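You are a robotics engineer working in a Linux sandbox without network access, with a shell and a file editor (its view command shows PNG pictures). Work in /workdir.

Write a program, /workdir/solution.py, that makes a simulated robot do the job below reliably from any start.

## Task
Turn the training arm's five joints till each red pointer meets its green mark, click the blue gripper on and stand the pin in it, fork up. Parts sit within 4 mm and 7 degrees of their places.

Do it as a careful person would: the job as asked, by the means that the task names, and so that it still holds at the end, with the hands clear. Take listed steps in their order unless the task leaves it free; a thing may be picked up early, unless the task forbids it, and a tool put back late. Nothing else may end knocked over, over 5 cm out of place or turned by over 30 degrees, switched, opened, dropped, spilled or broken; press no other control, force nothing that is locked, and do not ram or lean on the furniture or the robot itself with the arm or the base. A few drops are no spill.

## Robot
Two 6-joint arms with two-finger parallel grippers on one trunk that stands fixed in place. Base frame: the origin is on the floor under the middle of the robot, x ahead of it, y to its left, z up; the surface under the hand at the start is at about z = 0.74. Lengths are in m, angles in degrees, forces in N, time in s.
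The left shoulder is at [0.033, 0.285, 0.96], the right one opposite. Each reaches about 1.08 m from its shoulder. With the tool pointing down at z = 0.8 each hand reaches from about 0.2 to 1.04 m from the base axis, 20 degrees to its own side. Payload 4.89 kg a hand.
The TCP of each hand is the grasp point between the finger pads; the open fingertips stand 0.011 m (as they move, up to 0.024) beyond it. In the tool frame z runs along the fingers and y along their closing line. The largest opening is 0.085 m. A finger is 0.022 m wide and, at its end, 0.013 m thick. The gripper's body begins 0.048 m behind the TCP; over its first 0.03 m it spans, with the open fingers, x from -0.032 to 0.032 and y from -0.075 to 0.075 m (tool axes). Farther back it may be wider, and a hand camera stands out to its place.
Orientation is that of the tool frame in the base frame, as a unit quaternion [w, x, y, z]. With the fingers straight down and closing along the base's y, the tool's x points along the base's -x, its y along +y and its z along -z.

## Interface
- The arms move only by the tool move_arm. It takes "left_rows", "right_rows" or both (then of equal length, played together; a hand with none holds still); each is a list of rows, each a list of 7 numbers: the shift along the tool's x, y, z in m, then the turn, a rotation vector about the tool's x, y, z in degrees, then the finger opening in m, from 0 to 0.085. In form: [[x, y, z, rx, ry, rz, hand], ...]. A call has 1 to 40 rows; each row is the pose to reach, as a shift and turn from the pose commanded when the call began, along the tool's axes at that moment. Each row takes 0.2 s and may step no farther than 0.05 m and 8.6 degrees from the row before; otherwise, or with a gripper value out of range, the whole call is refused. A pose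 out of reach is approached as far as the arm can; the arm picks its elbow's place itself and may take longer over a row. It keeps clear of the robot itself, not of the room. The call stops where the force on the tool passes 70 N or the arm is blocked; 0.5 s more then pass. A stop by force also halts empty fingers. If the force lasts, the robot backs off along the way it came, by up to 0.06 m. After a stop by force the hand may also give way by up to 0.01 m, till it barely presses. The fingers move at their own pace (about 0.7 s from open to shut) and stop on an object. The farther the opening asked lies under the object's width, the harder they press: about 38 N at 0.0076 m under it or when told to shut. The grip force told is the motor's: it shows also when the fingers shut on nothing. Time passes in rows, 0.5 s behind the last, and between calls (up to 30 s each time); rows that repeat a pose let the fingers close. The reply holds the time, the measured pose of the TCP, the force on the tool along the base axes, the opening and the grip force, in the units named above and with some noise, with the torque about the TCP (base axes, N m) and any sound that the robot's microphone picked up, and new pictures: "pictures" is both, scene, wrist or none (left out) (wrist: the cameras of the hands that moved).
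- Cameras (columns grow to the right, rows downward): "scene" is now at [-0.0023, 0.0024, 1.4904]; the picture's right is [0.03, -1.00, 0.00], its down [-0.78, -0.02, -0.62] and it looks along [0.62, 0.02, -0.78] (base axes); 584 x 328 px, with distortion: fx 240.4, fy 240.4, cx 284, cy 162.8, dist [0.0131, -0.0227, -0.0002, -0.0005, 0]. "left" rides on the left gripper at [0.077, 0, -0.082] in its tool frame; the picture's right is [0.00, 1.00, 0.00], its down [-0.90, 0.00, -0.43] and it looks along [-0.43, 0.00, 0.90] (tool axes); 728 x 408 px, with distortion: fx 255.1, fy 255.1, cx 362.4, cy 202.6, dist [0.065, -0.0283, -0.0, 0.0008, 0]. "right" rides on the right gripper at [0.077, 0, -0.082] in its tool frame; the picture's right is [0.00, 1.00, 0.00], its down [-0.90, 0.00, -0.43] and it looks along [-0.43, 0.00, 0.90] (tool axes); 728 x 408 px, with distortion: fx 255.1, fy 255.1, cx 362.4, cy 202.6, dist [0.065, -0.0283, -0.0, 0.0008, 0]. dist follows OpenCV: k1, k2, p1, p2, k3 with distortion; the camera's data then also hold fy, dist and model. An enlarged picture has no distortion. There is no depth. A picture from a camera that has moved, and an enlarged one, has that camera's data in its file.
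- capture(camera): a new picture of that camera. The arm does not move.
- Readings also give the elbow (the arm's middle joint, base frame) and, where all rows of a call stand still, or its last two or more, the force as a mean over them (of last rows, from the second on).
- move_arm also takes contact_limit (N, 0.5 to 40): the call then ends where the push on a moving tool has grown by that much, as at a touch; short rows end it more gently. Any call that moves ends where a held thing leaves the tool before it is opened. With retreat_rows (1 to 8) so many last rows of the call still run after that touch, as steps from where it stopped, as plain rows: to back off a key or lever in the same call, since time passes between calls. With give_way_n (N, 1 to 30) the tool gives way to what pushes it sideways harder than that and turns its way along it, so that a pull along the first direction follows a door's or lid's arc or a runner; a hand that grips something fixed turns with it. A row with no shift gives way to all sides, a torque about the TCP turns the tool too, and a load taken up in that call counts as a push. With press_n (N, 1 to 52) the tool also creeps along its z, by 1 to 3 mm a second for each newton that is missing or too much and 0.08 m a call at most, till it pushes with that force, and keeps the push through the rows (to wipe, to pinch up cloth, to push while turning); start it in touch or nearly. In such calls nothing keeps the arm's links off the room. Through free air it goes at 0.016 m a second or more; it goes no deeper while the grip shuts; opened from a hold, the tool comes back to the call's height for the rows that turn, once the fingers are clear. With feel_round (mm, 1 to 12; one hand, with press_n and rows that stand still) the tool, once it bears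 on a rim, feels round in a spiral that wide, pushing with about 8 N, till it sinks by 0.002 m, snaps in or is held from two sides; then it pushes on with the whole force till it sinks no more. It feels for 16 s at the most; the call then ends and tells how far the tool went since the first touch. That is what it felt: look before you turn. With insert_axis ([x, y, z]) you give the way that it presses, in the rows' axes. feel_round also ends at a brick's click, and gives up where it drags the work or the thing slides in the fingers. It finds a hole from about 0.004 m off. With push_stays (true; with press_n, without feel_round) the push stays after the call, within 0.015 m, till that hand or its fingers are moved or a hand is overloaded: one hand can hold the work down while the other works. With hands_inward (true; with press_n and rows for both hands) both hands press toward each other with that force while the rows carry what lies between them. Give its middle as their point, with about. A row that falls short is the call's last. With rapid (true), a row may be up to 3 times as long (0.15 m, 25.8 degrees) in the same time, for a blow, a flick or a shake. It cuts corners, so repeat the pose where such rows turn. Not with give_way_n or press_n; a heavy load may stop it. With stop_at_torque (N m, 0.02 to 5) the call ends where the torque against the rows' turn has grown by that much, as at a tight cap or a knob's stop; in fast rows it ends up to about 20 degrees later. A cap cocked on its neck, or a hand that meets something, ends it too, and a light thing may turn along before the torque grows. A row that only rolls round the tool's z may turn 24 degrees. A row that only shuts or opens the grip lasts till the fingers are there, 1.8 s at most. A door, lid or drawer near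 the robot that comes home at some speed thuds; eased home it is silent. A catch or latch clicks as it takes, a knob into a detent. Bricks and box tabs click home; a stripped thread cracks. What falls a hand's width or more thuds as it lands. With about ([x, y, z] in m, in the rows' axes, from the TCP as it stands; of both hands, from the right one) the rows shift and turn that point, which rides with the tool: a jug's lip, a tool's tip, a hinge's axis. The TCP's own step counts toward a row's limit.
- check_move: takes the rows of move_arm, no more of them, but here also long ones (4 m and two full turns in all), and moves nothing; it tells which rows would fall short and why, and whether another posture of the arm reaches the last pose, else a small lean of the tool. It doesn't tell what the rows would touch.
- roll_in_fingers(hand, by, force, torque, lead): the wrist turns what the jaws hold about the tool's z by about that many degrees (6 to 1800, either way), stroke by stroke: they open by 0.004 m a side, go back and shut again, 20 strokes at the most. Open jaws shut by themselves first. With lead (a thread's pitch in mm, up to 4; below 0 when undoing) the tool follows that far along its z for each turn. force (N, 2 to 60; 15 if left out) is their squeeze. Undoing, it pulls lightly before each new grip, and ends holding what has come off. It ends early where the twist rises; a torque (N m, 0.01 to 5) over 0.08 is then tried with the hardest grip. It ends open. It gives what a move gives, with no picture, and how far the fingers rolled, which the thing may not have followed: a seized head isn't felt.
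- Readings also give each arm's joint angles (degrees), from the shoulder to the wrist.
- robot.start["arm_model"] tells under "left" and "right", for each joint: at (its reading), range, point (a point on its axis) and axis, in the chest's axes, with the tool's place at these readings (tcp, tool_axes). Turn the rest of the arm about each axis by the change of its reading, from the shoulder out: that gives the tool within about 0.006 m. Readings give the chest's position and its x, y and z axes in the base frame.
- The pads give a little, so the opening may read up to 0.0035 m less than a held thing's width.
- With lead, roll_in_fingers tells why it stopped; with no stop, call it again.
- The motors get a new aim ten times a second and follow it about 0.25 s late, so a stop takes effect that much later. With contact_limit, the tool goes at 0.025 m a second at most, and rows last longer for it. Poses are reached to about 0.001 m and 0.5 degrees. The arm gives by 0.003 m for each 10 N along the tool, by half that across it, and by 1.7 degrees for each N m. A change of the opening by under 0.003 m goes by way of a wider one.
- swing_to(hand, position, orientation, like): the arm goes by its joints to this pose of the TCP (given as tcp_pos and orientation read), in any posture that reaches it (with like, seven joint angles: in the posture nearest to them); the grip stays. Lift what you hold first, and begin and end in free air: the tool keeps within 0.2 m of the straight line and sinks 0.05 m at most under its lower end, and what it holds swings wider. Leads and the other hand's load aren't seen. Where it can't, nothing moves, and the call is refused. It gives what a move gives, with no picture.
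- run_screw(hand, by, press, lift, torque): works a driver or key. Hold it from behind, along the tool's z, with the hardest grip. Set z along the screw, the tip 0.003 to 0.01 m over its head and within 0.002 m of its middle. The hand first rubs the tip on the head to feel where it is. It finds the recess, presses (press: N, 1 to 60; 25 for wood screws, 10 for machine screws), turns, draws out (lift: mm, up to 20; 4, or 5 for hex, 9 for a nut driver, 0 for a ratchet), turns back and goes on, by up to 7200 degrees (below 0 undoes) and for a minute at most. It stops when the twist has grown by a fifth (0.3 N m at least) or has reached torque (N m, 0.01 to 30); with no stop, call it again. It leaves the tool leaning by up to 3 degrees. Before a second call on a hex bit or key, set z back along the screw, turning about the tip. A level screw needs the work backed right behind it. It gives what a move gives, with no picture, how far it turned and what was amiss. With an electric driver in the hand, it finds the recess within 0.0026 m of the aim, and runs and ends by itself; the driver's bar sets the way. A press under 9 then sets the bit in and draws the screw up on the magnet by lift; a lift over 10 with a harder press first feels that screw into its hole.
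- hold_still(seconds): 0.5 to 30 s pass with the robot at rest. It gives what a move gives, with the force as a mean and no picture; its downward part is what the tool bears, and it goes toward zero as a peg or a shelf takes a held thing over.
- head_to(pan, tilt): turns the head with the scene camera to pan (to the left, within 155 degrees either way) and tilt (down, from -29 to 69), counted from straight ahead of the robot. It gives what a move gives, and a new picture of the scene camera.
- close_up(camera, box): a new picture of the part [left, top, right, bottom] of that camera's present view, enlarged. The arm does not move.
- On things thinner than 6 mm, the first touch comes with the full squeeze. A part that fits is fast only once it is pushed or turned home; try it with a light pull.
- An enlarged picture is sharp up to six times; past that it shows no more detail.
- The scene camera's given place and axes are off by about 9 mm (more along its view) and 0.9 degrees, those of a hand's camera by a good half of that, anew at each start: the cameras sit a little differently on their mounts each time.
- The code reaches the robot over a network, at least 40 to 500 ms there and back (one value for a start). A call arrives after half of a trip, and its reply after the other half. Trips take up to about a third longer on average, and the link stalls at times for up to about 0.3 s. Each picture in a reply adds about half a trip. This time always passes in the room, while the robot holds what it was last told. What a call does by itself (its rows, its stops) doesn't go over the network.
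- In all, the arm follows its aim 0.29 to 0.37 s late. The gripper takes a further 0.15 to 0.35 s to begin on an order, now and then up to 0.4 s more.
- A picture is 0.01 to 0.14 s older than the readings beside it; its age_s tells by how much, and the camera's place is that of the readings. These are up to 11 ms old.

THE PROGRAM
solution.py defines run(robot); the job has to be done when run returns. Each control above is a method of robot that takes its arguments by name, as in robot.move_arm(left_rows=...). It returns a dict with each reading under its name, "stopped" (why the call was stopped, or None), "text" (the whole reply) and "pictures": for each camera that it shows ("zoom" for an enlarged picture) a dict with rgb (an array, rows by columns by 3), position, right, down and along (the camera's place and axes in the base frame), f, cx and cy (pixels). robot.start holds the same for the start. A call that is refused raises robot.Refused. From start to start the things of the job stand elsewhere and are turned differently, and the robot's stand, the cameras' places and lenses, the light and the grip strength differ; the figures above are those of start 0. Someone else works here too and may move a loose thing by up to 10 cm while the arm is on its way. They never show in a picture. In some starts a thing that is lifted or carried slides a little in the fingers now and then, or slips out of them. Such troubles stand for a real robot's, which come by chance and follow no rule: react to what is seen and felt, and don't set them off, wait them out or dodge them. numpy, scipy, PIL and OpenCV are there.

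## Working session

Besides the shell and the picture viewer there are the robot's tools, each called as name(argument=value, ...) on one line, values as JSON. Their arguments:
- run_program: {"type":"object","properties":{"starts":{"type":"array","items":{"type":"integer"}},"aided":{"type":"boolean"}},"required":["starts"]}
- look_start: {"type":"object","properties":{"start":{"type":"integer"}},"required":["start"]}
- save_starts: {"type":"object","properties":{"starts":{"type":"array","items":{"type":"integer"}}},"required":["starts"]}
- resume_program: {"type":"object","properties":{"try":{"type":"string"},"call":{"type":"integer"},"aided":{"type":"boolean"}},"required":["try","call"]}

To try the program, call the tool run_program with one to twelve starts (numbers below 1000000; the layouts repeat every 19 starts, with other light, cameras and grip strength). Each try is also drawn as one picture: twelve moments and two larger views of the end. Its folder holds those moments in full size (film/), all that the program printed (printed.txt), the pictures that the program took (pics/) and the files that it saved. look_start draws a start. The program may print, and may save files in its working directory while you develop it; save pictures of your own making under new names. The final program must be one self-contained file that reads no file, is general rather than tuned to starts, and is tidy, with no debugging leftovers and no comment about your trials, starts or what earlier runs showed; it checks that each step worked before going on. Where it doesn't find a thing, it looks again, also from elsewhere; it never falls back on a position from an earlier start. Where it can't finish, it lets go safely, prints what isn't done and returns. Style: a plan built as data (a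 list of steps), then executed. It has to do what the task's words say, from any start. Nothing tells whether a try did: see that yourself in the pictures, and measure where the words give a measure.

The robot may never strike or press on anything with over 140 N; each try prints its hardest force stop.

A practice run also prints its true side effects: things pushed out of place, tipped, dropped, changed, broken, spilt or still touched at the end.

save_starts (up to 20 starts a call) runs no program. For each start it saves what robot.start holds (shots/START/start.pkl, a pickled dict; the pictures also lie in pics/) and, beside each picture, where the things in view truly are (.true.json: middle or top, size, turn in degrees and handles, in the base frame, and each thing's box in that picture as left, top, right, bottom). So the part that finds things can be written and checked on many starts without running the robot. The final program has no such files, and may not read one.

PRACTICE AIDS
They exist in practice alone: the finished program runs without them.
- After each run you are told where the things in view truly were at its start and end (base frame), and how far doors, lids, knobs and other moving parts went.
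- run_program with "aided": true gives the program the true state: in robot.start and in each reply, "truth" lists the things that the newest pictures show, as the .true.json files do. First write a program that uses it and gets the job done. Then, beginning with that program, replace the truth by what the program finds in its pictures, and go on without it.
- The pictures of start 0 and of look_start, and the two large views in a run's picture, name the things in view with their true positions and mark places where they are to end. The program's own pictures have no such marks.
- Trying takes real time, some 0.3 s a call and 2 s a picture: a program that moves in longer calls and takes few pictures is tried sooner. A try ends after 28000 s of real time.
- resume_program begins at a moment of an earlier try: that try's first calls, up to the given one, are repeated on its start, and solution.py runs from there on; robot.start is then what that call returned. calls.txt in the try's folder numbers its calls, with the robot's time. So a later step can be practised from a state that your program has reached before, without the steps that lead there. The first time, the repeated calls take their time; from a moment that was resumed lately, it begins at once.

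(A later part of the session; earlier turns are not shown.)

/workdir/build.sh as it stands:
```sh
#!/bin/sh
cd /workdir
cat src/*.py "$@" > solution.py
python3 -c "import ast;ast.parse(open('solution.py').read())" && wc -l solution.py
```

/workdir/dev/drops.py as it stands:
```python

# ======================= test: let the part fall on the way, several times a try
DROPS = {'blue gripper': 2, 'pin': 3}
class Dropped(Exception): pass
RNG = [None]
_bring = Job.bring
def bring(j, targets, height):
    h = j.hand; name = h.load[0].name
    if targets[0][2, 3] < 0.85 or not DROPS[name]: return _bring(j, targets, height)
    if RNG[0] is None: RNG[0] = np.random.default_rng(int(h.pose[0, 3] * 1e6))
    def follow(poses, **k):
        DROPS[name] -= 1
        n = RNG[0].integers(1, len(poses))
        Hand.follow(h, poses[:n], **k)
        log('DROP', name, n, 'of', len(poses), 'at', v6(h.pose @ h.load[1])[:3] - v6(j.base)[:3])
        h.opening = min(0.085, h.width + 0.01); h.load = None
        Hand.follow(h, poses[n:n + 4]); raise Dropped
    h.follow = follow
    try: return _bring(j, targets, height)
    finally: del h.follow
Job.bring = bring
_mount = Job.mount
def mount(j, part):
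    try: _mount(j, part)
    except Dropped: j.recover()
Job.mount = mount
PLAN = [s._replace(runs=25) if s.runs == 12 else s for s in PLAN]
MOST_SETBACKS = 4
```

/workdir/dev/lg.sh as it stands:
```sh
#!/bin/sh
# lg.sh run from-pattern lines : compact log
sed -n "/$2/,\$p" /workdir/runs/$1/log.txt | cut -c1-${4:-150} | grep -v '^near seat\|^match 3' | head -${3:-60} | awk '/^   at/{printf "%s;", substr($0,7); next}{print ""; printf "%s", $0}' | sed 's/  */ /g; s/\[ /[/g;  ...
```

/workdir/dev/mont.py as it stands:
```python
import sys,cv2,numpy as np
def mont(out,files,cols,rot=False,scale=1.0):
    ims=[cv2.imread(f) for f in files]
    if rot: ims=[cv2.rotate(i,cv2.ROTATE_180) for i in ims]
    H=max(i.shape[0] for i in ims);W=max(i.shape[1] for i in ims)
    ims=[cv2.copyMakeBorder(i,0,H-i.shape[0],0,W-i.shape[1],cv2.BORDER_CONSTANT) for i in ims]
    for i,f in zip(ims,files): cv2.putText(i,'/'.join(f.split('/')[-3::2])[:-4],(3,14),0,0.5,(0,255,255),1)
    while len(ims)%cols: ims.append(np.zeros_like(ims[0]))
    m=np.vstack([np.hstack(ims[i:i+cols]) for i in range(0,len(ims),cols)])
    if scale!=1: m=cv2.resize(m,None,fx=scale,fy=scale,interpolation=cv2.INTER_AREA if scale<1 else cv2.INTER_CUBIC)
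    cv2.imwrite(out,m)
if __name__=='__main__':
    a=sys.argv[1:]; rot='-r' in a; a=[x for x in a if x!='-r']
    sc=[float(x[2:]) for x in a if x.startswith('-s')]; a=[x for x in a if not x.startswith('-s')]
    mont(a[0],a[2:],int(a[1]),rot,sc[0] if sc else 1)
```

run_program(starts=[46,33,1001,1021,1028,1031,1041,1004,1015,1034,1053,1011], aided=true)

```text
start 46: the program ran to its end; ended at 67 s after 39 calls; force stops 0; side effects: none; picture: runs/028_start46/film.png
truly, at the start (base frame, m): sample clevis pin middle [0.877, 0.128, 0.778], turned -59.0 degrees; blue gripper middle [0.706, -0.317, 0.759], turned -41.0 degrees; training arm turret middle [0.804, -0.159, 0.807], turned to -45.0 degrees (shut -45.0, open 0.0); training arm upper link middle [0.797, -0.109, 0.888], turned to 60.0 degrees (shut 60.0, open 0.0); leaflet middle [0.989, -0.391, 0.873], turned -100.0 degrees
truly, at the end (base frame, m): sample clevis pin middle [0.877, 0.128, 0.778], turned -59.0 degrees; blue gripper middle [0.706, -0.317, 0.759], turned -41.0 degrees
truly, parts that move: training arm turret turns from -45 (shut) to 0 (open) degrees: -45 at the start, -45 to -45 on the way, -45 at the end; training arm upper link turns from 60 (shut) to 0 (open) degrees: 60 at the start, 60 to 60 on the way, 60 at the end; training arm forearm turns from -60 (shut) to 0 (open) degrees: -60 at the start, -60 to -60 on the way, -60 at the end; training arm wrist turns from 120 (shut) to 0 (open) degrees: 120 at the start, 120 to 120 on the way, 120 at the end; training arm flange turns from 90 (shut) to 0 (open) degrees: 90 at the start, 90 to 90 on the way, 90 at the end
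first [ 812. -167.  740.    0.    0.   -0.] blue gripper err [ 1. -0. -1.] pin err [ 0.  0. -1.] base [ 805.2 -160.1  739.3    0.     0.     0.1] head [ -5.2  -6.8 -19.6   0.5  -0.   -0.2] arm supp 0.81
Done: the pointers are on their marks, the gripper is on and the pin stands in it.

start 33: the program ran to its end; ended at 65 s after 39 calls; force stops 0; side effects: none; picture: runs/028_start33/film.png
truly, at the start (base frame, m): sample clevis pin middle [0.631, 0.195, 0.778], turned -89.0 degrees; blue gripper middle [0.518, -0.14, 0.759], turned 4.0 degrees; training arm wrist middle [0.64, 0.196, 0.875], turned to 120.0 degrees (shut 120.0, open 0.0); training arm forearm middle [0.627, 0.128, 0.908], turned to -60.0 degrees (shut -60.0, open 0.0); training arm flange middle [0.667, 0.221, 0.854], turned to 90.0 degrees (shut 90.0, open 0.0); training arm upper link middle [0.597, 0.041, 0.888], turned to 60.0 degrees (shut 60.0, open 0.0); black pin block middle [0.631, 0.195, 0.749], turned -113.0 degrees; training arm turret middle [0.604, -0.009, 0.807], turned to -45.0 degrees (shut -45.0, open 0.0); leaflet middle [0.835, -0.289, 0.873], turned -95.0 degrees
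truly, at the end (base frame, m): sample clevis pin middle [0.631, 0.195, 0.778], turned -89.0 degrees; blue gripper middle [0.518, -0.14, 0.759], turned 4.0 degrees
truly, parts that move: training arm wrist turns from 120 (shut) to 0 (open) degrees: 120 at the start, 120 to 120 on the way, 120 at the end; training arm forearm turns from -60 (shut) to 0 (open) degrees: -60 at the start, -60 to -60 on the way, -60 at the end; training arm flange turns from 90 (shut) to 0 (open) degrees: 90 at the start, 90 to 90 on the way, 90 at the end; training arm upper link turns from 60 (shut) to 0 (open) degrees: 60 at the start, 60 to 60 on the way, 60 at the end; training arm turret turns from -45 (shut) to 0 (open) degrees: -45 at the start, -45 to -45 on the way, -45 at the end
first [599.  -8. 740.   0.   0.   0.] blue gripper err [ 0. -0. -1.] pin err [ 0. -1. -1.] base [604.8 -10.5 739.3   0.    0.    0.1] head [  1.2 -13.5  -4.7  -0.8   0.3  -0.1] arm supp 0.72
Done: the pointers are on their marks, the gripper is on and the pin stands in it.

start 1001: the program ran to its end; ended at 56 s after 39 calls; force stops 0; side effects: none; picture: runs/028_start1001/film.png
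truly, at the start (base frame, m): sample clevis pin middle [0.441, 0.219, 0.778], turned -53.0 degrees; blue gripper middle [0.454, -0.159, 0.759], turned -91.0 degrees; training arm flange middle [0.617, 0.172, 0.854], turned to 90.0 degrees (shut 90.0, open 0.0); leaflet middle [0.769, -0.246, 0.873], turned -92.0 degrees; training arm wrist middle [0.59, 0.146, 0.875], turned to 120.0 degrees (shut 120.0, open 0.0); training arm forearm middle [0.577, 0.078, 0.908], turned to -60.0 degrees (shut -60.0, open 0.0); black pin block middle [0.441, 0.219, 0.749], turned -77.0 degrees; training arm upper link middle [0.547, -0.009, 0.888], turned to 60.0 degrees (shut 60.0, open 0.0); training arm turret middle [0.554, -0.059, 0.807], turned to -45.0 degrees (shut -45.0, open 0.0)
truly, at the end (base frame, m): sample clevis pin middle [0.441, 0.219, 0.778], turned -53.0 degrees; blue gripper middle [0.454, -0.159, 0.759], turned -91.0 degrees; gold cover disc middle [0.425, 0.65, 0.744], turned -90.0 degrees
truly, parts that move: training arm flange turns from 90 (shut) to 0 (open) degrees: 90 at the start, 90 to 90 on the way, 90 at the end; training arm wrist turns from 120 (shut) to 0 (open) degrees: 120 at the start, 120 to 120 on the way, 120 at the end; training arm forearm turns from -60 (shut) to 0 (open) degrees: -60 at the start, -60 to -60 on the way, -60 at the end; training arm upper link turns from 60 (shut) to 0 (open) degrees: 60 at the start, 60 to 60 on the way, 60 at the end; training arm turret turns from -45 (shut) to 0 (open) degrees: -45 at the start, -45 to -45 on the way, -45 at the end
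first [552. -58. 740.   0.   0.   1.] blue gripper err [ 1.  0. -2.] pin err [ 2.  1. -1.] base [555.2 -58.9 738.6   0.    0.   -0. ] head [-3.9 -6.3 -2.3  0.6  0.8 -0. ] arm supp 0.90
Done: the pointers are on their marks, the gripper is on and the pin stands in it.

start 1021: the program ran to its end; ended at 69 s after 39 calls; force stops 0; side effects: none; picture: runs/028_start1021/film.png
truly, at the start (base frame, m): sample clevis pin middle [0.631, 0.195, 0.778], turned -89.0 degrees; blue gripper middle [0.518, -0.14, 0.759], turned 4.0 degrees; training arm wrist middle [0.64, 0.196, 0.875], turned to 120.0 degrees (shut 120.0, open 0.0); training arm forearm middle [0.627, 0.128, 0.908], turned to -60.0 degrees (shut -60.0, open 0.0); training arm flange middle [0.667, 0.221, 0.854], turned to 90.0 degrees (shut 90.0, open 0.0); training arm upper link middle [0.597, 0.041, 0.888], turned to 60.0 degrees (shut 60.0, open 0.0); black pin block middle [0.631, 0.195, 0.749], turned -113.0 degrees; training arm turret middle [0.604, -0.009, 0.807], turned to -45.0 degrees (shut -45.0, open 0.0); leaflet middle [0.835, -0.289, 0.873], turned -95.0 degrees
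truly, at the end (base frame, m): sample clevis pin middle [0.631, 0.195, 0.778], turned -89.0 degrees; blue gripper middle [0.518, -0.14, 0.759], turned 4.0 degrees
truly, parts that move: training arm wrist turns from 120 (shut) to 0 (open) degrees: 120 at the start, 120 to 120 on the way, 120 at the end; training arm forearm turns from -60 (shut) to 0 (open) degrees: -60 at the start, -60 to -60 on the way, -60 at the end; training arm flange turns from 90 (shut) to 0 (open) degrees: 90 at the start, 90 to 90 on the way, 90 at the end; training arm upper link turns from 60 (shut) to 0 (open) degrees: 60 at the start, 60 to 60 on the way, 60 at the end; training arm turret turns from -45 (shut) to 0 (open) degrees: -45 at the start, -45 to -45 on the way, -45 at the end
first [596. -18. 740.   0.   0.  -0.] blue gripper err [ 0.  0. -1.] pin err [-0.  0. -1.] base [604.6  -9.7 739.2   0.    0.    0.2] head [-4.3 -6.1  7.5 -0.6 -0.5 -0. ] arm supp 0.82
Done: the pointers are on their marks, the gripper is on and the pin stands in it.

start 1028: the program ran to its end; ended at 53 s after 39 calls; force stops 0; side effects: none; picture: runs/028_start1028/film.png
truly, at the start (base frame, m): sample clevis pin middle [0.642, 0.145, 0.778], turned -37.0 degrees; blue gripper middle [0.555, 0.006, 0.759], turned -12.0 degrees; training arm wrist middle [0.64, 0.096, 0.875], turned to 120.0 degrees (shut 120.0, open 0.0); training arm flange middle [0.667, 0.121, 0.854], turned to 90.0 degrees (shut 90.0, open 0.0); training arm forearm middle [0.627, 0.028, 0.908], turned to -60.0 degrees (shut -60.0, open 0.0); training arm upper link middle [0.597, -0.059, 0.888], turned to 60.0 degrees (shut 60.0, open 0.0); black pin block middle [0.642, 0.145, 0.749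], turned -61.0 degrees; training arm turret middle [0.604, -0.109, 0.807], turned to -45.0 degrees (shut -45.0, open 0.0); leaflet middle [0.805, -0.328, 0.873], turned -90.0 degrees
truly, at the end (base frame, m): sample clevis pin middle [0.642, 0.145, 0.778], turned -37.0 degrees; blue gripper middle [0.555, 0.006, 0.759], turned -12.0 degrees; gold cover disc middle [0.475, 0.6, 0.744], turned -90.0 degrees
truly, parts that move: training arm wrist turns from 120 (shut) to 0 (open) degrees: 120 at the start, 120 to 120 on the way, 120 at the end; training arm flange turns from 90 (shut) to 0 (open) degrees: 90 at the start, 90 to 90 on the way, 90 at the end; training arm forearm turns from -60 (shut) to 0 (open) degrees: -60 at the start, -60 to -60 on the way, -60 at the end; training arm upper link turns from 60 (shut) to 0 (open) degrees: 60 at the start, 60 to 60 on the way, 60 at the end; training arm turret turns from -45 (shut) to 0 (open) degrees: -45 at the start, -45 to -45 on the way, -45 at the end
first [ 605. -115.  740.    0.    0.   -1.] blue gripper err [ 1. -0. -1.] pin err [ 1.  0. -1.] base [ 605.3 -110.   739.     0.     0.     0.1] head [  3.8 -11.  -10.2  -1.3  -0.6  -0.6] arm supp 0.82
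Done: the pointers are on their marks, the gripper is on and the pin stands in it.

start 1031: the program ran to its end; ended at 53 s after 39 calls; force stops 0; side effects: none; picture: runs/028_start1031/film.png
truly, at the start (base frame, m): sample clevis pin middle [0.303, 0.033, 0.778], turned -40.0 degrees; blue gripper middle [0.413, -0.237, 0.759], turned -4.0 degrees; training arm forearm middle [0.477, 0.028, 0.908], turned to -60.0 degrees (shut -60.0, open 0.0); training arm flange middle [0.517, 0.122, 0.854], turned to 90.0 degrees (shut 90.0, open 0.0); training arm wrist middle [0.49, 0.096, 0.875], turned to 120.0 degrees (shut 120.0, open 0.0); leaflet middle [0.642, -0.393, 0.873], turned -103.0 degrees; training arm upper link middle [0.447, -0.059, 0.888], turned to 60.0 degrees (shut 60.0, open 0.0); training arm turret middle [0.454, -0.109, 0.807], turned to -45.0 degrees (shut -45.0, open 0.0); black pin block middle [0.303, 0.033, 0.749], turned -64.0 degrees
truly, at the end (base frame, m): sample clevis pin middle [0.303, 0.033, 0.778], turned -40.0 degrees; blue gripper middle [0.413, -0.237, 0.759], turned -4.0 degrees
truly, parts that move: training arm forearm turns from -60 (shut) to 0 (open) degrees: -60 at the start, -60 to -60 on the way, -60 at the end; training arm flange turns from 90 (shut) to 0 (open) degrees: 90 at the start, 90 to 90 on the way, 90 at the end; training arm wrist turns from 120 (shut) to 0 (open) degrees: 120 at the start, 120 to 120 on the way, 120 at the end; training arm upper link turns from 60 (shut) to 0 (open) degrees: 60 at the start, 60 to 60 on the way, 60 at the end; training arm turret turns from -45 (shut) to 0 (open) degrees: -45 at the start, -45 to -45 on the way, -45 at the end
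first [ 476. -112.  740.    0.    0.   -0.] blue gripper err [ 1.  1. -1.] pin err [ 2. -0. -0.] base [ 456.  -109.6  739.7    0.     0.     0.2] head [  3.    6.4 -22.2  -0.1  -0.3  -0.5] arm supp 0.88
Done: the pointers are on their marks, the gripper is on and the pin stands in it.

start 1041: the program ran to its end; ended at 57 s after 39 calls; force stops 0; side effects: none; picture: runs/028_start1041/film.png
truly, at the start (base frame, m): sample clevis pin middle [0.469, 0.021, 0.778], turned -68.0 degrees; blue gripper middle [0.373, -0.151, 0.759], turned -69.0 degrees; training arm wrist middle [0.59, 0.046, 0.875], turned to 120.0 degrees (shut 120.0, open 0.0); training arm forearm middle [0.577, -0.022, 0.908], turned to -60.0 degrees (shut -60.0, open 0.0); training arm flange middle [0.617, 0.071, 0.854], turned to 90.0 degrees (shut 90.0, open 0.0); training arm upper link middle [0.547, -0.109, 0.888], turned to 60.0 degrees (shut 60.0, open 0.0); black pin block middle [0.469, 0.021, 0.749], turned -92.0 degrees; training arm turret middle [0.554, -0.159, 0.807], turned to -45.0 degrees (shut -45.0, open 0.0); leaflet middle [0.796, -0.395, 0.873], turned -88.0 degrees
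truly, at the end (base frame, m): sample clevis pin middle [0.469, 0.021, 0.778], turned -68.0 degrees; blue gripper middle [0.373, -0.151, 0.759], turned -69.0 degrees; gold cover disc middle [0.425, 0.55, 0.744], turned -90.0 degrees
truly, parts that move: training arm wrist turns from 120 (shut) to 0 (open) degrees: 120 at the start, 120 to 120 on the way, 120 at the end; training arm forearm turns from -60 (shut) to 0 (open) degrees: -60 at the start, -60 to -60 on the way, -60 at the end; training arm flange turns from 90 (shut) to 0 (open) degrees: 90 at the start, 90 to 90 on the way, 90 at the end; training arm upper link turns from 60 (shut) to 0 (open) degrees: 60 at the start, 60 to 60 on the way, 60 at the end; training arm turret turns from -45 (shut) to 0 (open) degrees: -45 at the start, -45 to -45 on the way, -45 at the end
first [ 545. -159.  740.    0.    0.   -1.] blue gripper err [ 1. -0. -2.] pin err [ 1. -0. -1.] base [ 555.6 -160.2  738.7    0.     0.     0. ] head [ 5.   0.7 14.   0.1  0.  -0.8] arm supp 0.79
Done: the pointers are on their marks, the gripper is on and the pin stands in it.

start 1004: the program ran to its end; ended at 70 s after 39 calls; force stops 0; side effects: none; picture: runs/028_start1004/film.png
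truly, at the start (base frame, m): sample clevis pin middle [0.566, 0.211, 0.778], turned -42.0 degrees; blue gripper middle [0.371, -0.135, 0.759], turned 110.0 degrees; leaflet middle [0.734, -0.219, 0.873], turned -111.0 degrees; training arm flange middle [0.617, 0.172, 0.854], turned to 90.0 degrees (shut 90.0, open 0.0); training arm wrist middle [0.59, 0.146, 0.875], turned to 120.0 degrees (shut 120.0, open 0.0); training arm forearm middle [0.577, 0.078, 0.908], turned to -60.0 degrees (shut -60.0, open 0.0); training arm turret middle [0.554, -0.059, 0.807], turned to -45.0 degrees (shut -45.0, open 0.0); black pin block middle [0.566, 0.211, 0.749], turned -66.0 degrees; training arm upper link middle [0.547, -0.009, 0.888], turned to 60.0 degrees (shut 60.0, open 0.0)
truly, at the end (base frame, m): sample clevis pin middle [0.566, 0.211, 0.778], turned -42.0 degrees; blue gripper middle [0.371, -0.135, 0.759], turned 110.0 degrees
truly, parts that move: training arm flange turns from 90 (shut) to 0 (open) degrees: 90 at the start, 90 to 90 on the way, 90 at the end; training arm wrist turns from 120 (shut) to 0 (open) degrees: 120 at the start, 120 to 120 on the way, 120 at the end; training arm forearm turns from -60 (shut) to 0 (open) degrees: -60 at the start, -60 to -60 on the way, -60 at the end; training arm turret turns from -45 (shut) to 0 (open) degrees: -45 at the start, -45 to -45 on the way, -45 at the end; training arm upper link turns from 60 (shut) to 0 (open) degrees: 60 at the start, 60 to 60 on the way, 60 at the end
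first [558. -62. 740.   0.   0.   1.] blue gripper err [ 1. -0. -1.] pin err [ 0.  0. -1.] base [555.  -59.6 739.4   0.    0.    0.2] head [-4.2  3.5  4.3 -0.6 -0.2  0.6] arm supp 0.76
Done: the pointers are on their marks, the gripper is on and the pin stands in it.

start 1015: the program ran to its end; ended at 65 s after 39 calls; force stops 0; side effects: none; picture: runs/028_start1015/film.png
truly, at the start (base frame, m): sample clevis pin middle [0.877, 0.128, 0.778], turned -59.0 degrees; blue gripper middle [0.706, -0.317, 0.759], turned -41.0 degrees; training arm wrist middle [0.84, 0.046, 0.875], turned to 120.0 degrees (shut 120.0, open 0.0); training arm forearm middle [0.827, -0.022, 0.908], turned to -60.0 degrees (shut -60.0, open 0.0); training arm flange middle [0.867, 0.072, 0.854], turned to 90.0 degrees (shut 90.0, open 0.0); training arm upper link middle [0.797, -0.109, 0.888], turned to 60.0 degrees (shut 60.0, open 0.0); black pin block middle [0.877, 0.128, 0.749], turned -83.0 degrees; training arm turret middle [0.804, -0.159, 0.807], turned to -45.0 degrees (shut -45.0, open 0.0)
truly, at the end (base frame, m): sample clevis pin middle [0.877, 0.128, 0.778], turned -59.0 degrees; blue gripper middle [0.706, -0.317, 0.759], turned -41.0 degrees
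truly, parts that move: training arm wrist turns from 120 (shut) to 0 (open) degrees: 120 at the start, 120 to 120 on the way, 120 at the end; training arm forearm turns from -60 (shut) to 0 (open) degrees: -60 at the start, -60 to -60 on the way, -60 at the end; training arm flange turns from 90 (shut) to 0 (open) degrees: 90 at the start, 90 to 90 on the way, 90 at the end; training arm upper link turns from 60 (shut) to 0 (open) degrees: 60 at the start, 60 to 60 on the way, 60 at the end; training arm turret turns from -45 (shut) to 0 (open) degrees: -45 at the start, -45 to -45 on the way, -45 at the end
first [ 809. -160.  740.    0.    0.   -0.] blue gripper err [ 2. -1. -2.] pin err [-0. -1. -2.] base [ 805.3 -161.1  738.1    0.     0.     0.2] head [ 2.   0.7 -4.5  0.7 -0.2  0.1] arm supp 0.84
Done: the pointers are on their marks, the gripper is on and the pin stands in it.

start 1034: the program ran to its end; ended at 63 s after 39 calls; force stops 0; side effects: none; picture: runs/028_start1034/film.png
truly, at the start (base frame, m): sample clevis pin middle [0.877, 0.128, 0.778], turned -59.0 degrees; blue gripper middle [0.706, -0.317, 0.759], turned -41.0 degrees; training arm wrist middle [0.84, 0.046, 0.875], turned to 120.0 degrees (shut 120.0, open 0.0); training arm forearm middle [0.827, -0.022, 0.908], turned to -60.0 degrees (shut -60.0, open 0.0); training arm flange middle [0.867, 0.072, 0.854], turned to 90.0 degrees (shut 90.0, open 0.0); training arm upper link middle [0.797, -0.109, 0.888], turned to 60.0 degrees (shut 60.0, open 0.0); training arm turret middle [0.804, -0.159, 0.807], turned to -45.0 degrees (shut -45.0, open 0.0); black pin block middle [0.877, 0.128, 0.749], turned -83.0 degrees
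truly, at the end (base frame, m): sample clevis pin middle [0.877, 0.128, 0.778], turned -59.0 degrees; blue gripper middle [0.706, -0.317, 0.759], turned -41.0 degrees
truly, parts that move: training arm wrist turns from 120 (shut) to 0 (open) degrees: 120 at the start, 120 to 120 on the way, 120 at the end; training arm forearm turns from -60 (shut) to 0 (open) degrees: -60 at the start, -60 to -60 on the way, -60 at the end; training arm flange turns from 90 (shut) to 0 (open) degrees: 90 at the start, 90 to 90 on the way, 90 at the end; training arm upper link turns from 60 (shut) to 0 (open) degrees: 60 at the start, 60 to 60 on the way, 60 at the end; training arm turret turns from -45 (shut) to 0 (open) degrees: -45 at the start, -45 to -45 on the way, -45 at the end
first [ 818. -165.  740.    0.    0.   -0.] blue gripper err [ 1. -0. -0.] pin err [ 1. -0.  0.] base [ 804.9 -159.6  740.1    0.     0.     0.1] head [ -0.6   2.4 -15.    0.2   0.4  -0.9] arm supp 0.80
Done: the pointers are on their marks, the gripper is on and the pin stands in it.

start 1053: the program ran to its end; ended at 74 s after 39 calls; force stops 0; side effects: none; picture: runs/028_start1053/film.png
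truly, at the start (base frame, m): sample clevis pin middle [0.877, 0.128, 0.778], turned -59.0 degrees; blue gripper middle [0.706, -0.317, 0.759], turned -41.0 degrees; training arm forearm middle [0.827, -0.022, 0.908], turned to -60.0 degrees (shut -60.0, open 0.0); training arm wrist middle [0.84, 0.046, 0.875], turned to 120.0 degrees (shut 120.0, open 0.0); training arm upper link middle [0.797, -0.109, 0.888], turned to 60.0 degrees (shut 60.0, open 0.0); training arm flange middle [0.867, 0.072, 0.854], turned to 90.0 degrees (shut 90.0, open 0.0); training arm turret middle [0.804, -0.159, 0.807], turned to -45.0 degrees (shut -45.0, open 0.0)
truly, at the end (base frame, m): sample clevis pin middle [0.877, 0.128, 0.778], turned -59.0 degrees; blue gripper middle [0.706, -0.317, 0.759], turned -41.0 degrees
truly, parts that move: training arm forearm turns from -60 (shut) to 0 (open) degrees: -60 at the start, -60 to -60 on the way, -60 at the end; training arm wrist turns from 120 (shut) to 0 (open) degrees: 120 at the start, 120 to 120 on the way, 120 at the end; training arm upper link turns from 60 (shut) to 0 (open) degrees: 60 at the start, 60 to 60 on the way, 60 at the end; training arm flange turns from 90 (shut) to 0 (open) degrees: 90 at the start, 90 to 90 on the way, 90 at the end; training arm turret turns from -45 (shut) to 0 (open) degrees: -45 at the start, -45 to -45 on the way, -45 at the end
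first [ 816. -156.  740.    0.    0.    1.] blue gripper err [ 1.  0. -1.] pin err [ 1.  1. -1.] base [ 805.2 -159.8  739.1    0.     0.     0.1] head [-4.4  3.4 -6.8  0.2  0.6  0.3] arm supp 0.78
Done: the pointers are on their marks, the gripper is on and the pin stands in it.

start 1011: the program ran to its end; ended at 61 s after 39 calls; force stops 0; side effects: none; picture: runs/028_start1011/film.png
truly, at the start (base frame, m): sample clevis pin middle [0.845, 0.104, 0.778], turned -48.0 degrees; blue gripper middle [0.718, -0.394, 0.759], turned 9.0 degrees; training arm wrist middle [0.84, 0.046, 0.875], turned to 120.0 degrees (shut 120.0, open 0.0); training arm forearm middle [0.827, -0.022, 0.908], turned to -60.0 degrees (shut -60.0, open 0.0); training arm flange middle [0.867, 0.072, 0.854], turned to 90.0 degrees (shut 90.0, open 0.0); training arm upper link middle [0.797, -0.109, 0.888], turned to 60.0 degrees (shut 60.0, open 0.0); black pin block middle [0.845, 0.104, 0.749], turned -72.0 degrees; leaflet middle [0.988, -0.417, 0.873], turned -104.0 degrees; training arm turret middle [0.804, -0.159, 0.807], turned to -45.0 degrees (shut -45.0, open 0.0)
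truly, at the end (base frame, m): sample clevis pin middle [0.845, 0.104, 0.778], turned -48.0 degrees; blue gripper middle [0.718, -0.394, 0.759], turned 9.0 degrees
truly, parts that move: training arm wrist turns from 120 (shut) to 0 (open) degrees: 120 at the start, 120 to 120 on the way, 120 at the end; training arm forearm turns from -60 (shut) to 0 (open) degrees: -60 at the start, -60 to -60 on the way, -60 at the end; training arm flange turns from 90 (shut) to 0 (open) degrees: 90 at the start, 90 to 90 on the way, 90 at the end; training arm upper link turns from 60 (shut) to 0 (open) degrees: 60 at the start, 60 to 60 on the way, 60 at the end; training arm turret turns from -45 (shut) to 0 (open) degrees: -45 at the start, -45 to -45 on the way, -45 at the end
first [ 797. -159.  740.    0.    0.    0.] blue gripper err [ 1. -0. -0.] pin err [2. 0. 0.] base [ 805.1 -159.5  740.1    0.     0.     0.1] head [ 0.3  1.5 13.5  0.  -0.9  0.8] arm supp 0.79
Done: the pointers are on their marks, the gripper is on and the pin stands in it.
```

```bash
cd /workdir && ./build.sh dev/hook.py dev/drops.py
```

```text
1891 solution.py
```

run_program(starts=[14,18,16,17,4,5], aided=true)

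```text
start 14: the program ran to its end; ended at 3495 s after 4174 calls; force stops 0; side effects: none; picture: runs/029_start14/film.png
truly, at the start (base frame, m): sample clevis pin middle [0.631, 0.195, 0.778], turned -89.0 degrees; blue gripper middle [0.518, -0.14, 0.759], turned 4.0 degrees; training arm wrist middle [0.64, 0.196, 0.875], turned to 120.0 degrees (shut 120.0, open 0.0); training arm flange middle [0.667, 0.221, 0.854], turned to 90.0 degrees (shut 90.0, open 0.0); training arm forearm middle [0.627, 0.128, 0.908], turned to -60.0 degrees (shut -60.0, open 0.0); black pin block middle [0.631, 0.195, 0.749], turned -113.0 degrees; leaflet middle [0.835, -0.289, 0.873], turned -95.0 degrees; training arm upper link middle [0.597, 0.041, 0.888], turned to 60.0 degrees (shut 60.0, open 0.0); training arm turret middle [0.604, -0.009, 0.807], turned to -45.0 degrees (shut -45.0, open 0.0)
truly, at the end (base frame, m): sample clevis pin middle [0.643, -0.096, 0.749], turned 104.0 degrees; blue gripper middle [0.485, 0.034, 0.955], turned -90.0 degrees
truly, parts that move: training arm wrist turns from 120 (shut) to 0 (open) degrees: 120 at the start, -0.1 to 120.2 on the way, -0.1 at the end; training arm flange turns from 90 (shut) to 0 (open) degrees: 90 at the start, -0.4 to 90.2 on the way, -0.1 at the end; training arm forearm turns from -60 (shut) to 0 (open) degrees: -60 at the start, -60.1 to 0.5 on the way, 0.5 at the end; training arm upper link turns from 60 (shut) to 0 (open) degrees: 60 at the start, -0.6 to 60 on the way, -0.3 at the end; training arm turret turns from -45 (shut) to 0 (open) degrees: -45 at the start, -45 to 0.9 on the way, -0.3 at the end
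While trying to click the blue gripper on: there is no room to grip the blue gripper.
While trying to stand the pin in the gripper: there is no room to grip the pin.
While trying to stand the pin in the gripper: the pin slipped out of the fingers.
While trying to stand the pin in the gripper: the pin is not to be seen.
While trying to stand the pin in the gripper: the pin is no longer where it was.
Not done: stand the pin in the gripper.

start 18: the program ran to its end; ended at 1079 s after 682 calls; force stops 0; side effects: none; picture: runs/029_start18/film.png
truly, at the start (base frame, m): sample clevis pin middle [0.508, 0.163, 0.778], turned -93.0 degrees; blue gripper middle [0.519, -0.226, 0.759], turned 125.0 degrees; training arm forearm middle [0.577, 0.028, 0.908], turned to -60.0 degrees (shut -60.0, open 0.0); training arm wrist middle [0.59, 0.096, 0.875], turned to 120.0 degrees (shut 120.0, open 0.0); training arm flange middle [0.617, 0.121, 0.854], turned to 90.0 degrees (shut 90.0, open 0.0); training arm upper link middle [0.547, -0.059, 0.888], turned to 60.0 degrees (shut 60.0, open 0.0); training arm turret middle [0.554, -0.109, 0.807], turned to -45.0 degrees (shut -45.0, open 0.0); black pin block middle [0.508, 0.163, 0.749], turned -117.0 degrees; leaflet middle [0.804, -0.299, 0.873], turned -92.0 degrees
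truly, at the end (base frame, m): sample clevis pin middle [0.508, 0.163, 0.778], turned -93.0 degrees; blue gripper middle [-0.023, -0.212, 0.058], turned 102.0 degrees; gold cover disc middle [0.425, 0.6, 0.744], turned -90.0 degrees
truly, parts that move: training arm forearm turns from -60 (shut) to 0 (open) degrees: -60 at the start, -60.1 to 0.7 on the way, 0.5 at the end; training arm wrist turns from 120 (shut) to 0 (open) degrees: 120 at the start, -0.1 to 120.2 on the way, 0.2 at the end; training arm flange turns from 90 (shut) to 0 (open) degrees: 90 at the start, 0.1 to 90.1 on the way, 0.6 at the end; training arm upper link turns from 60 (shut) to 0 (open) degrees: 60 at the start, -0.9 to 60.1 on the way, -0.5 at the end; training arm turret turns from -45 (shut) to 0 (open) degrees: -45 at the start, -45 to 1.3 on the way, -0.5 at the end
While trying to click the blue gripper on: the blue gripper is not to be seen.
While trying to click the blue gripper on: the blue gripper is not to be seen.
While trying to click the blue gripper on: the blue gripper is not to be seen.
While trying to click the blue gripper on: the blue gripper is not to be seen.
Not done: click the blue gripper on; stand the pin in the gripper.

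start 16: the program ran to its end; ended at 2974 s after 2354 calls; force stops 0; side effects: arm pin on the floor; picture: runs/029_start16/film.png
truly, at the start (base frame, m): sample clevis pin middle [0.566, 0.211, 0.778], turned -42.0 degrees; blue gripper middle [0.371, -0.135, 0.759], turned 110.0 degrees; training arm flange middle [0.617, 0.171, 0.854], turned to 90.0 degrees (shut 90.0, open 0.0); training arm wrist middle [0.59, 0.146, 0.875], turned to 120.0 degrees (shut 120.0, open 0.0); training arm upper link middle [0.547, -0.009, 0.888], turned to 60.0 degrees (shut 60.0, open 0.0); training arm forearm middle [0.577, 0.078, 0.908], turned to -60.0 degrees (shut -60.0, open 0.0); black pin block middle [0.566, 0.211, 0.749], turned -66.0 degrees; training arm turret middle [0.554, -0.059, 0.807], turned to -45.0 degrees (shut -45.0, open 0.0); leaflet middle [0.734, -0.22, 0.873], turned -111.0 degrees
truly, at the end (base frame, m): sample clevis pin middle [-0.517, -0.255, 0.009], turned 103.0 degrees; blue gripper middle [0.435, -0.015, 0.955], turned 90.0 degrees; gold cover disc middle [0.425, 0.65, 0.744], turned -90.0 degrees
truly, parts that move: training arm flange turns from 90 (shut) to 0 (open) degrees: 90 at the start, 0.2 to 90.2 on the way, 0.3 at the end; training arm wrist turns from 120 (shut) to 0 (open) degrees: 120 at the start, -0 to 120.2 on the way, 0.2 at the end; training arm upper link turns from 60 (shut) to 0 (open) degrees: 60 at the start, -0.2 to 60.1 on the way, -0 at the end; training arm forearm turns from -60 (shut) to 0 (open) degrees: -60 at the start, -60 to 0.5 on the way, 0.4 at the end; training arm turret turns from -45 (shut) to 0 (open) degrees: -45 at the start, -45 to 1.3 on the way, -0.6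 at the end
While trying to click the blue gripper on: there is no room to grip the blue gripper.
While trying to click the blue gripper on: there is no room to bring the blue gripper where it should go.
While trying to stand the pin in the gripper: the pin is not to be seen.
While trying to stand the pin in the gripper: the pin is not to be seen.
While trying to stand the pin in the gripper: the pin is not to be seen.
While trying to stand the pin in the gripper: the pin is not to be seen.
Not done: stand the pin in the gripper.

start 17: the program ran to its end; ended at 1285 s after 752 calls; force stops 0; side effects: arm gripper on the floor; arm gripper was dropped, not set down; picture: runs/029_start17/film.png
truly, at the start (base frame, m): sample clevis pin middle [0.572, 0.236, 0.778], turned -47.0 degrees; blue gripper middle [0.433, -0.283, 0.759], turned -52.0 degrees; training arm forearm middle [0.527, 0.078, 0.908], turned to -60.0 degrees (shut -60.0, open 0.0); training arm wrist middle [0.54, 0.146, 0.875], turned to 120.0 degrees (shut 120.0, open 0.0); leaflet middle [0.644, -0.291, 0.873], turned -106.0 degrees; training arm flange middle [0.567, 0.172, 0.854], turned to 90.0 degrees (shut 90.0, open 0.0); training arm upper link middle [0.497, -0.009, 0.888], turned to 60.0 degrees (shut 60.0, open 0.0); training arm turret middle [0.504, -0.059, 0.807], turned to -45.0 degrees (shut -45.0, open 0.0); black pin block middle [0.572, 0.236, 0.749], turned -71.0 degrees
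truly, at the end (base frame, m): sample clevis pin middle [0.572, 0.236, 0.778], turned -47.0 degrees; blue gripper middle [0.115, 0.498, 0.012], turned 104.0 degrees; gold cover disc middle [0.375, 0.65, 0.744], turned -90.0 degrees
truly, parts that move: training arm forearm turns from -60 (shut) to 0 (open) degrees: -60 at the start, -60.1 to 0.5 on the way, 0.5 at the end; training arm wrist turns from 120 (shut) to 0 (open) degrees: 120 at the start, 0.1 to 120.2 on the way, 0.1 at the end; training arm flange turns from 90 (shut) to 0 (open) degrees: 90 at the start, -0.6 to 90.5 on the way, 0.5 at the end; training arm upper link turns from 60 (shut) to 0 (open) degrees: 60 at the start, -0.6 to 60.5 on the way, -0.3 at the end; training arm turret turns from -45 (shut) to 0 (open) degrees: -45 at the start, -45 to 1.1 on the way, -0.3 at the end
While trying to click the blue gripper on: the blue gripper is not to be seen.
While trying to click the blue gripper on: the blue gripper is not to be seen.
While trying to click the blue gripper on: the blue gripper is not to be seen.
While trying to click the blue gripper on: the blue gripper is not to be seen.
Not done: click the blue gripper on; stand the pin in the gripper.

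start 4: the program ran to its end; ended at 2171 s after 1069 calls; force stops 0; side effects: none; picture: runs/029_start4/film.png
truly, at the start (base frame, m): sample clevis pin middle [0.845, 0.104, 0.778], turned -48.0 degrees; blue gripper middle [0.718, -0.394, 0.759], turned 9.0 degrees; training arm forearm middle [0.827, -0.022, 0.908], turned to -60.0 degrees (shut -60.0, open 0.0); training arm wrist middle [0.84, 0.046, 0.875], turned to 120.0 degrees (shut 120.0, open 0.0); training arm turret middle [0.804, -0.159, 0.807], turned to -45.0 degrees (shut -45.0, open 0.0); training arm upper link middle [0.797, -0.109, 0.888], turned to 60.0 degrees (shut 60.0, open 0.0); training arm flange middle [0.867, 0.071, 0.854], turned to 90.0 degrees (shut 90.0, open 0.0); leaflet middle [0.988, -0.417, 0.873], turned -104.0 degrees; black pin block middle [0.845, 0.104, 0.749], turned -72.0 degrees
truly, at the end (base frame, m): sample clevis pin middle [0.694, -0.152, 0.749], turned -73.0 degrees; blue gripper middle [0.685, -0.115, 0.954], turned 91.0 degrees
truly, parts that move: training arm forearm turns from -60 (shut) to 0 (open) degrees: -60 at the start, -60 to 1 on the way, 1 at the end; training arm wrist turns from 120 (shut) to 0 (open) degrees: 120 at the start, -0.2 to 120.2 on the way, -0 at the end; training arm turret turns from -45 (shut) to 0 (open) degrees: -45 at the start, -45 to 1.3 on the way, 0 at the end; training arm upper link turns from 60 (shut) to 0 (open) degrees: 60 at the start, 0.3 to 60.6 on the way, 0.3 at the end; training arm flange turns from 90 (shut) to 0 (open) degrees: 90 at the start, -1 to 90.2 on the way, 0.2 at the end
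While trying to click the blue gripper on: the blue gripper slipped out of the fingers.
While trying to click the blue gripper on: the blue gripper did not go home.
While trying to stand the pin in the gripper: the pin is not to be seen.
While trying to stand the pin in the gripper: the pin is not to be seen.
While trying to stand the pin in the gripper: the pin is not to be seen.
While trying to stand the pin in the gripper: the pin is not to be seen.
Not done: stand the pin in the gripper.

start 5: the program ran to its end; ended at 2342 s after 2095 calls; force stops 0; side effects: arm gripper is still touched; picture: runs/029_start5/film.png
truly, at the start (base frame, m): sample clevis pin middle [0.303, 0.033, 0.778], turned -40.0 degrees; blue gripper middle [0.413, -0.237, 0.759], turned -4.0 degrees; training arm forearm middle [0.477, 0.028, 0.908], turned to -60.0 degrees (shut -60.0, open 0.0); training arm wrist middle [0.49, 0.096, 0.875], turned to 120.0 degrees (shut 120.0, open 0.0); training arm flange middle [0.517, 0.122, 0.854], turned to 90.0 degrees (shut 90.0, open 0.0); leaflet middle [0.642, -0.393, 0.873], turned -103.0 degrees; training arm upper link middle [0.447, -0.059, 0.888], turned to 60.0 degrees (shut 60.0, open 0.0); training arm turret middle [0.454, -0.109, 0.807], turned to -45.0 degrees (shut -45.0, open 0.0); black pin block middle [0.303, 0.033, 0.749], turned -64.0 degrees
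truly, at the end (base frame, m): sample clevis pin middle [0.303, 0.033, 0.778], turned -40.0 degrees; blue gripper middle [0.18, -0.407, 0.752], turned -90.0 degrees
truly, parts that move: training arm forearm turns from -60 (shut) to 0 (open) degrees: -60 at the start, -60.1 to 0.4 on the way, 0.2 at the end; training arm wrist turns from 120 (shut) to 0 (open) degrees: 120 at the start, -0.4 to 120.2 on the way, -0.3 at the end; training arm flange turns from 90 (shut) to 0 (open) degrees: 90 at the start, -0.1 to 90.4 on the way, 0.4 at the end; training arm upper link turns from 60 (shut) to 0 (open) degrees: 60 at the start, -0.1 to 60.5 on the way, -0 at the end; training arm turret turns from -45 (shut) to 0 (open) degrees: -45 at the start, -45 to 1.3 on the way, -0.3 at the end
While trying to click the blue gripper on: the blue gripper is not to be seen.
While trying to click the blue gripper on: there is no room to grip the blue gripper.
While trying to click the blue gripper on: there is no room to grip the blue gripper.
While trying to click the blue gripper on: the blue gripper is not to be seen.
Not done: click the blue gripper on; stand the pin in the gripper.
```

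```bash
cd /workdir; for s in 14 18 16 17 4 5; do echo "-- $s"; grep -h '^DROP\|^FOUND\|^PRINT\|SET ASIDE\|STOPPED' runs/029_start$s/log.txt | sed 's/  */ /g; s/\[ /[/g; s/While trying to//; s/stand the pin in the gripper//; s/click the blue gripper on//; s/blue gripper/G/' | cut -c1-130 | tail -n +2; done
```

```text
-- 14
FOUND G [517.9 -140.1 757.4] axis [0. 0. 1.] true [0.518, -0.14, 0.759] t 384.6
DROP G 10 of 33 at [-156.98 -129.58 209.51]
FOUND G [512.3 -80.2 751. ] axis [-0.91 0.4 0. ] true [0.512, -0.08, 0.752] t 483.5
PRINT  : there is no room to grip the G.
FOUND G [512.8 -80.2 751. ] axis [-0.92 0.4 0. ] true [0.512, -0.08, 0.752] t 617.1
DROP G 10 of 45 at [-139.27 -72.14 101.99]
FOUND G [485. -89.9 757.4] axis [0. 0. 1.] true [0.485, -0.09, 0.759] t 712.2
FOUND pin [631.9 194.3 776.8] axis [0. 0. 1.] true [0.631, 0.195, 0.778] t 841.1
DROP pin 10 of 15 at [-15.75 145.49 239.37]
FOUND pin [635.9 103.1 748.5] axis [0.5 -0.87 0. ] true [0.637, 0.104, 0.749] t 1077.9
PRINT  : there is no room to grip the pin.
FOUND pin [636.6 103.5 748.5] axis [0.52 -0.85 0. ] true [0.637, 0.104, 0.749] t 1866.0
 STOPPED stopped in row 10 (left hand): the force on the tool changed by as much as was asked; the commanded pose now lies on the 
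SET ASIDE
FOUND pin [576.3 -256. 745.7] axis [-1. -0.01 -0.04] true [0.575, -0.255, 0.749] t 2490.8
PRINT  : the pin slipped out of the fingers.
FOUND pin [558.6 -251.8 748.5] axis [-1. 0. 0.] true [0.559, -0.251, 0.749] t 2975.7
DROP pin 18 of 32 at [63.47 -26.43 155.61]
PRINT  : the pin is not to be seen.
FOUND pin [617.9 -98.6 773.4] axis [0.03 0.04 1. ] true [0.643, -0.096, 0.749] t 3442.8
PRINT  : the pin is no longer where it was.
PRINT Not done: .
-- 18
FOUND G [519. -225.9 758.1] axis [0. 0. 1.] true [0.519, -0.226, 0.759] t 344.1
DROP G 19 of 25 at [-81.4 -98.57 285.64]
PRINT  : the G is not to be seen.
PRINT  : the G is not to be seen.
PRINT  : the G is not to be seen.
PRINT  : the G is not to be seen.
PRINT Not done: ; .
-- 16
FOUND G [371.1 -134.9 757.7] axis [0. 0. 1.] true [0.371, -0.135, 0.759] t 349.4
DROP G 17 of 32 at [-216.79 -1.84 134.31]
FOUND G [354.8 -78.6 751.3] axis [-0.03 1. 0. ] true [0.354, -0.08, 0.752] t 445.8
DROP G 23 of 45 at [-204.82 -47.83 56.77]
FOUND G [334.4 -66.1 760.6] axis [0.45 0.89 0. ] true [0.335, -0.067, 0.761] t 610.6
PRINT  : there is no room to grip the G.
FOUND G [334.7 -66.1 759.8] axis [0.46 0.89 0. ] true [0.335, -0.067, 0.761] t 793.2
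PRINT  : there is no room to bring the G where it should go.
FOUND pin [566.6 212.2 777.1] axis [0. 0. 1.] true [0.566, 0.211, 0.778] t 994.0
DROP pin 6 of 15 at [3.33 230.62 151.93]
FOUND pin [548.1 153.4 748.1] axis [0.65 -0.76 0. ] true [0.548, 0.153, 0.749] t 1091.2
 STOPPED stopped in row 8 (right hand): the force on the tool changed by as much as was asked; the commanded pose now lies on the 
SET ASIDE
FOUND pin [458. -299.9 748.1] axis [-0.06 -1. 0. ] true [0.459, -0.3, 0.749] t 1559.2
DROP pin 15 of 29 at [-61.58 -133.16 276.88]
PRINT  : the pin is not to be seen.
PRINT  : the pin is not to be seen.
PRINT  : the pin is not to be seen.
PRINT  : the pin is not to be seen.
PRINT Not done: .
-- 17
FOUND G [433.2 -283. 757.6] axis [0. 0. 1.] true [0.433, -0.283, 0.759] t 370.3
DROP G 24 of 34 at [-156.93 -30.41 233.81]
FOUND G [338.4 -65.1 757.6] axis [0. 0. 1.] true [0.338, -0.065, 0.759] t 439.2
DROP G 24 of 53 at [-191.37 9.22 214.89]
PRINT  : the G is not to be seen.
PRINT  : the G is not to be seen.
PRINT  : the G is not to be seen.
PRINT  : the G is not to be seen.
PRINT Not done: ; .
-- 4
FOUND G [718.2 -394.4 757.2] axis [0. 0. 1.] true [0.718, -0.394, 0.759] t 348.5
DROP G 9 of 30 at [-147.14 -207.94 214.24]
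FOUND G [664.9 -345.4 757.2] axis [0. 0. 1.] true [0.665, -0.346, 0.759] t 403.8
DROP G 1 of 28 at [-148.97 -184.45 57.34]
FOUND G [676.8 -397.8 750.7] axis [-0.49 -0.87 0. ] true [0.677, -0.398, 0.752] t 471.3
 STOPPED stopped in row 1 (right hand): the held thing left the tool; the commanded pose is now the measured one [0.8 0.4 0.3]
PRINT  : the G slipped out of the fingers.
FOUND G [683.9 -402.1 750.7] axis [-0.48 -0.88 0. ] true [0.684, -0.402, 0.752] t 560.6
PRINT  : the G did not go home.
FOUND pin [846.4 103.1 776.5] axis [0. 0. 1.] true [0.845, 0.104, 0.778] t 737.1
DROP pin 12 of 16 at [-43.65 120.93 234.87]
PRINT  : the pin is not to be seen.
PRINT  : the pin is not to be seen.
PRINT  : the pin is not to be seen.
PRINT  : the pin is not to be seen.
PRINT Not done: .
-- 5
FOUND G [413.1 -236.2 758.1] axis [0. 0. 1.] true [0.413, -0.237, 0.759] t 449.4
DROP G 20 of 27 at [-110.58 -47.86 247.32]
PRINT  : the G is not to be seen.
FOUND G [185.9 -405.6 758.1] axis [-0. 0. -1.] true [0.18, -0.406, 0.752] t 906.5
PRINT  : there is no room to grip the G.
FOUND G [186.7 -405.9 758.1] axis [-0. -0. -1.] true [0.18, -0.407, 0.752] t 1628.4
PRINT  : there is no room to grip the G.
PRINT  : the G is not to be seen.
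PRINT Not done: ; .
```

```bash
cd /workdir && sh dev/lg.sh 029_start4 'DROP pin' 45 110 | cut -c1-200 | tail -42; grep -n '^==' runs/029_start4/log.txt | tail -9
```

```text
== 30 read the joints t 797.9 cpu 140 call 509
angles [0.38 0.61 0.47 0.23 0.84] offset 2.3 support [0.8 0.63 0.66 0.77 0.69 0.72] 1 56 57
== 31 stand the pin in the gripper t 803.5 cpu 142 call 515
match 12 15 [837.18 105.08 745.02 0. 0. 168.] 0.07 59
match 12 15 [845.9 76.24 745.02 0. 0. 0.] 0.07 60
match 12 15 [828.32 132.89 745.02 0. 0. 24.] 0.08 61
changes [[0.68, -0.15], [0.2, 0.47]]
match 12 60 [739.09 -140.98 750.02 73.3 -61.77 -60.09] 0.41 62
match 12 60 [732.86 -141.29 750.02 56.3 -73.58 -41.13] 0.50 63
match 12 60 [793.54 137.39 747.54 82.24 66.92 93.86] 0.23 64
match 12 60 [801.58 56.44 738.54 0. 0. -84.87] 0.16 65
match 12 60 [737.96 -139.08 747.54 79.3 -55.83 -65.17] 0.36 66
match 12 60 [837.58 -623.19 747.54 -29.37 -104.76 -100.11] 0.23 67
match 12 60 [855.45 -336.97 747.54 56.19 86.58 86.58] 0.17 68
match 12 60 [921.06 -428.04 747.54 56.68 -86.02 -86.02] 0.31 69
match 12 60 [838.09 -417.94 747.54 89.69 10.99 15.3] 0.16 70
match 12 60 [524.41 -393.03 747.54 -32.39 104.95 102.24] 0.21 71
match 12 60 [900.61 -405.29 738.54 -0. -0. -95.8] 0.23 72
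match 12 15 [839.01 105.38 742.54 0. 0. 168.] 0.08 74
match 12 15 [847.79 76.5 742.54 0. 0. 24.] 0.09 75
match 12 15 [829.92 133.15 742.54 0. 0. 168.] 0.08 76
match 12 60 [783.39 126.43 747.54 51.39 86.28 78.1] 0.34 77
match 12 60 [657.38 -157.63 747.54 92.4 59.74 102.63] 0.34 78
match 12 60 [827.91 -601.65 747.54 80.24 48.41 48.41] 0.15 79
match 12 60 [523.02 -539.06 747.54 -34.37 103.42 100.5] 0.22 80
match 12 60 [523.54 -454.36 747.54 -34.47 103.47 100.65] 0.23 81
match 12 60 [945.43 -327.12 738.54 -0. -0. -107.32] 0.25 82
match 12 60 [1187.31 51.02 747.54 70.09 68.78 70.15] 0.20 83
match 12 60 [902.93 -490.16 738.54 -0. -0. -157.85] 0.32 84
match 12 60 [733.25 -139.3 747.54 69.9 -63.6 -53.08] 0.46 85
match 12 60 [799.99 136.93 738.54 0. 0. 143.75] 0.25 86
match 12 60 [889.98 157.63 747.54 62.46 -69.87 -48.48] 0.22 87
match 12 15 [839.54 105.38 742.54 0. 0. 0.] 0.08 89
match 12 15 [848.13 76.52 742.54 0. 0. 132.] 0.07 90
match 12 15 [833.32 128.69 742.54 0. 0. 24.] 0.10 91
match 12 60 [863.5 154.17 747.54 0.72 -90.48 17.76] 0.27 92
match 12 60 [653.47 -156.51 747.54 83.3 65.75 94.1] 0.33 93
match 12 60 [1243.91 74.12 747.54 126.78 0.7 -126.78] 0.24 94
match 12 60 [1127.1 -243.45 747.54 62.84 -78.47 -78.47] 0.33 95
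match 12 60 [529.85 -257.76 747.54 85.53 -30.76 24.14] 0.19 96
match 12 60 [738.25 -141.31 747.54 74.24 -60.92 -60.92] 0.45 97
match 12 15 [844.17 101.4 742.54 0. 0. 131.45] 0.11 100
181:== 30 read the joints t 797.9 cpu 140 call 509
185:== 31 stand the pin in the gripper t 803.5 cpu 142 call 515
272:== 32 read the joints t 1188.8 cpu 430 call 654
276:== 33 stand the pin in the gripper t 1192.9 cpu 433 call 659
360:== 34 read the joints t 1553.3 cpu 694 call 795
364:== 35 stand the pin in the gripper t 1557.1 cpu 696 call 800
449:== 36 read the joints t 1877.8 cpu 936 call 932
453:== 37 stand the pin in the gripper t 1882.6 cpu 938 call 937
534:== 38 read the joints t 2159.6 cpu 1137 call 1062
```

```bash
cd /workdir && cd runs/029_start4 && python3 ../../dev/mont.py /tmp/a.png 3 ov_062.jpg ov_063.jpg ov_078.jpg ov_093.jpg ov_066.jpg ov_085.jpg; sed -n 215,272p log.txt | grep -v 'match 12 15\|match 3' | cut -c1-90 | awk '$1=="match"{gsub(/\[/,"[ "); print $5,$6,$(NF-1),$NF}' | paste -sd';'
```

```text
799.99 136.93 0.25 86;889.98 157.63 0.22 87;863.5 154.17 0.27 92;653.47 -156.51 0.33 93;1243.91 74.12 0.24 94;1127.1 -243.45 0.33 95;529.85 -257.76 0.19 96;738.25 -141.31 0.45 97;1181.68 -23.28 0.02 103;737.75 -151.97 0.31 104;1018.25 -236.62 0.20 105;952.85 -329.87 0.34 106;728.09 -145.33 0.44 110;527.96 -266.19 0.20 111;841.79 -576.84 0.15 112;957.64 -179.03 0.19 113;904.13 -482.52 0.40 114;897.67 -391.8 0.21 115;934.81 -295.27 0.39 116;738.7 -146.75 0.38 117;749.73 -205.75 0.25 123;687.31 -146.92 0.41 124;842.45 185.15 0.15 125;535.69 -343.45 0.25 126;536.95 -108.18 0.19 127;898.34 -491.01 0.38 128;733.47 -140.69 0.44 129;1158.32 52.04 0.08 135;1017.46 -216.13 0.27 136;1190.52 8.16 0.18 137;1054.06 -226.81 0.15 138;925.04 -285.63 0.40 139
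```

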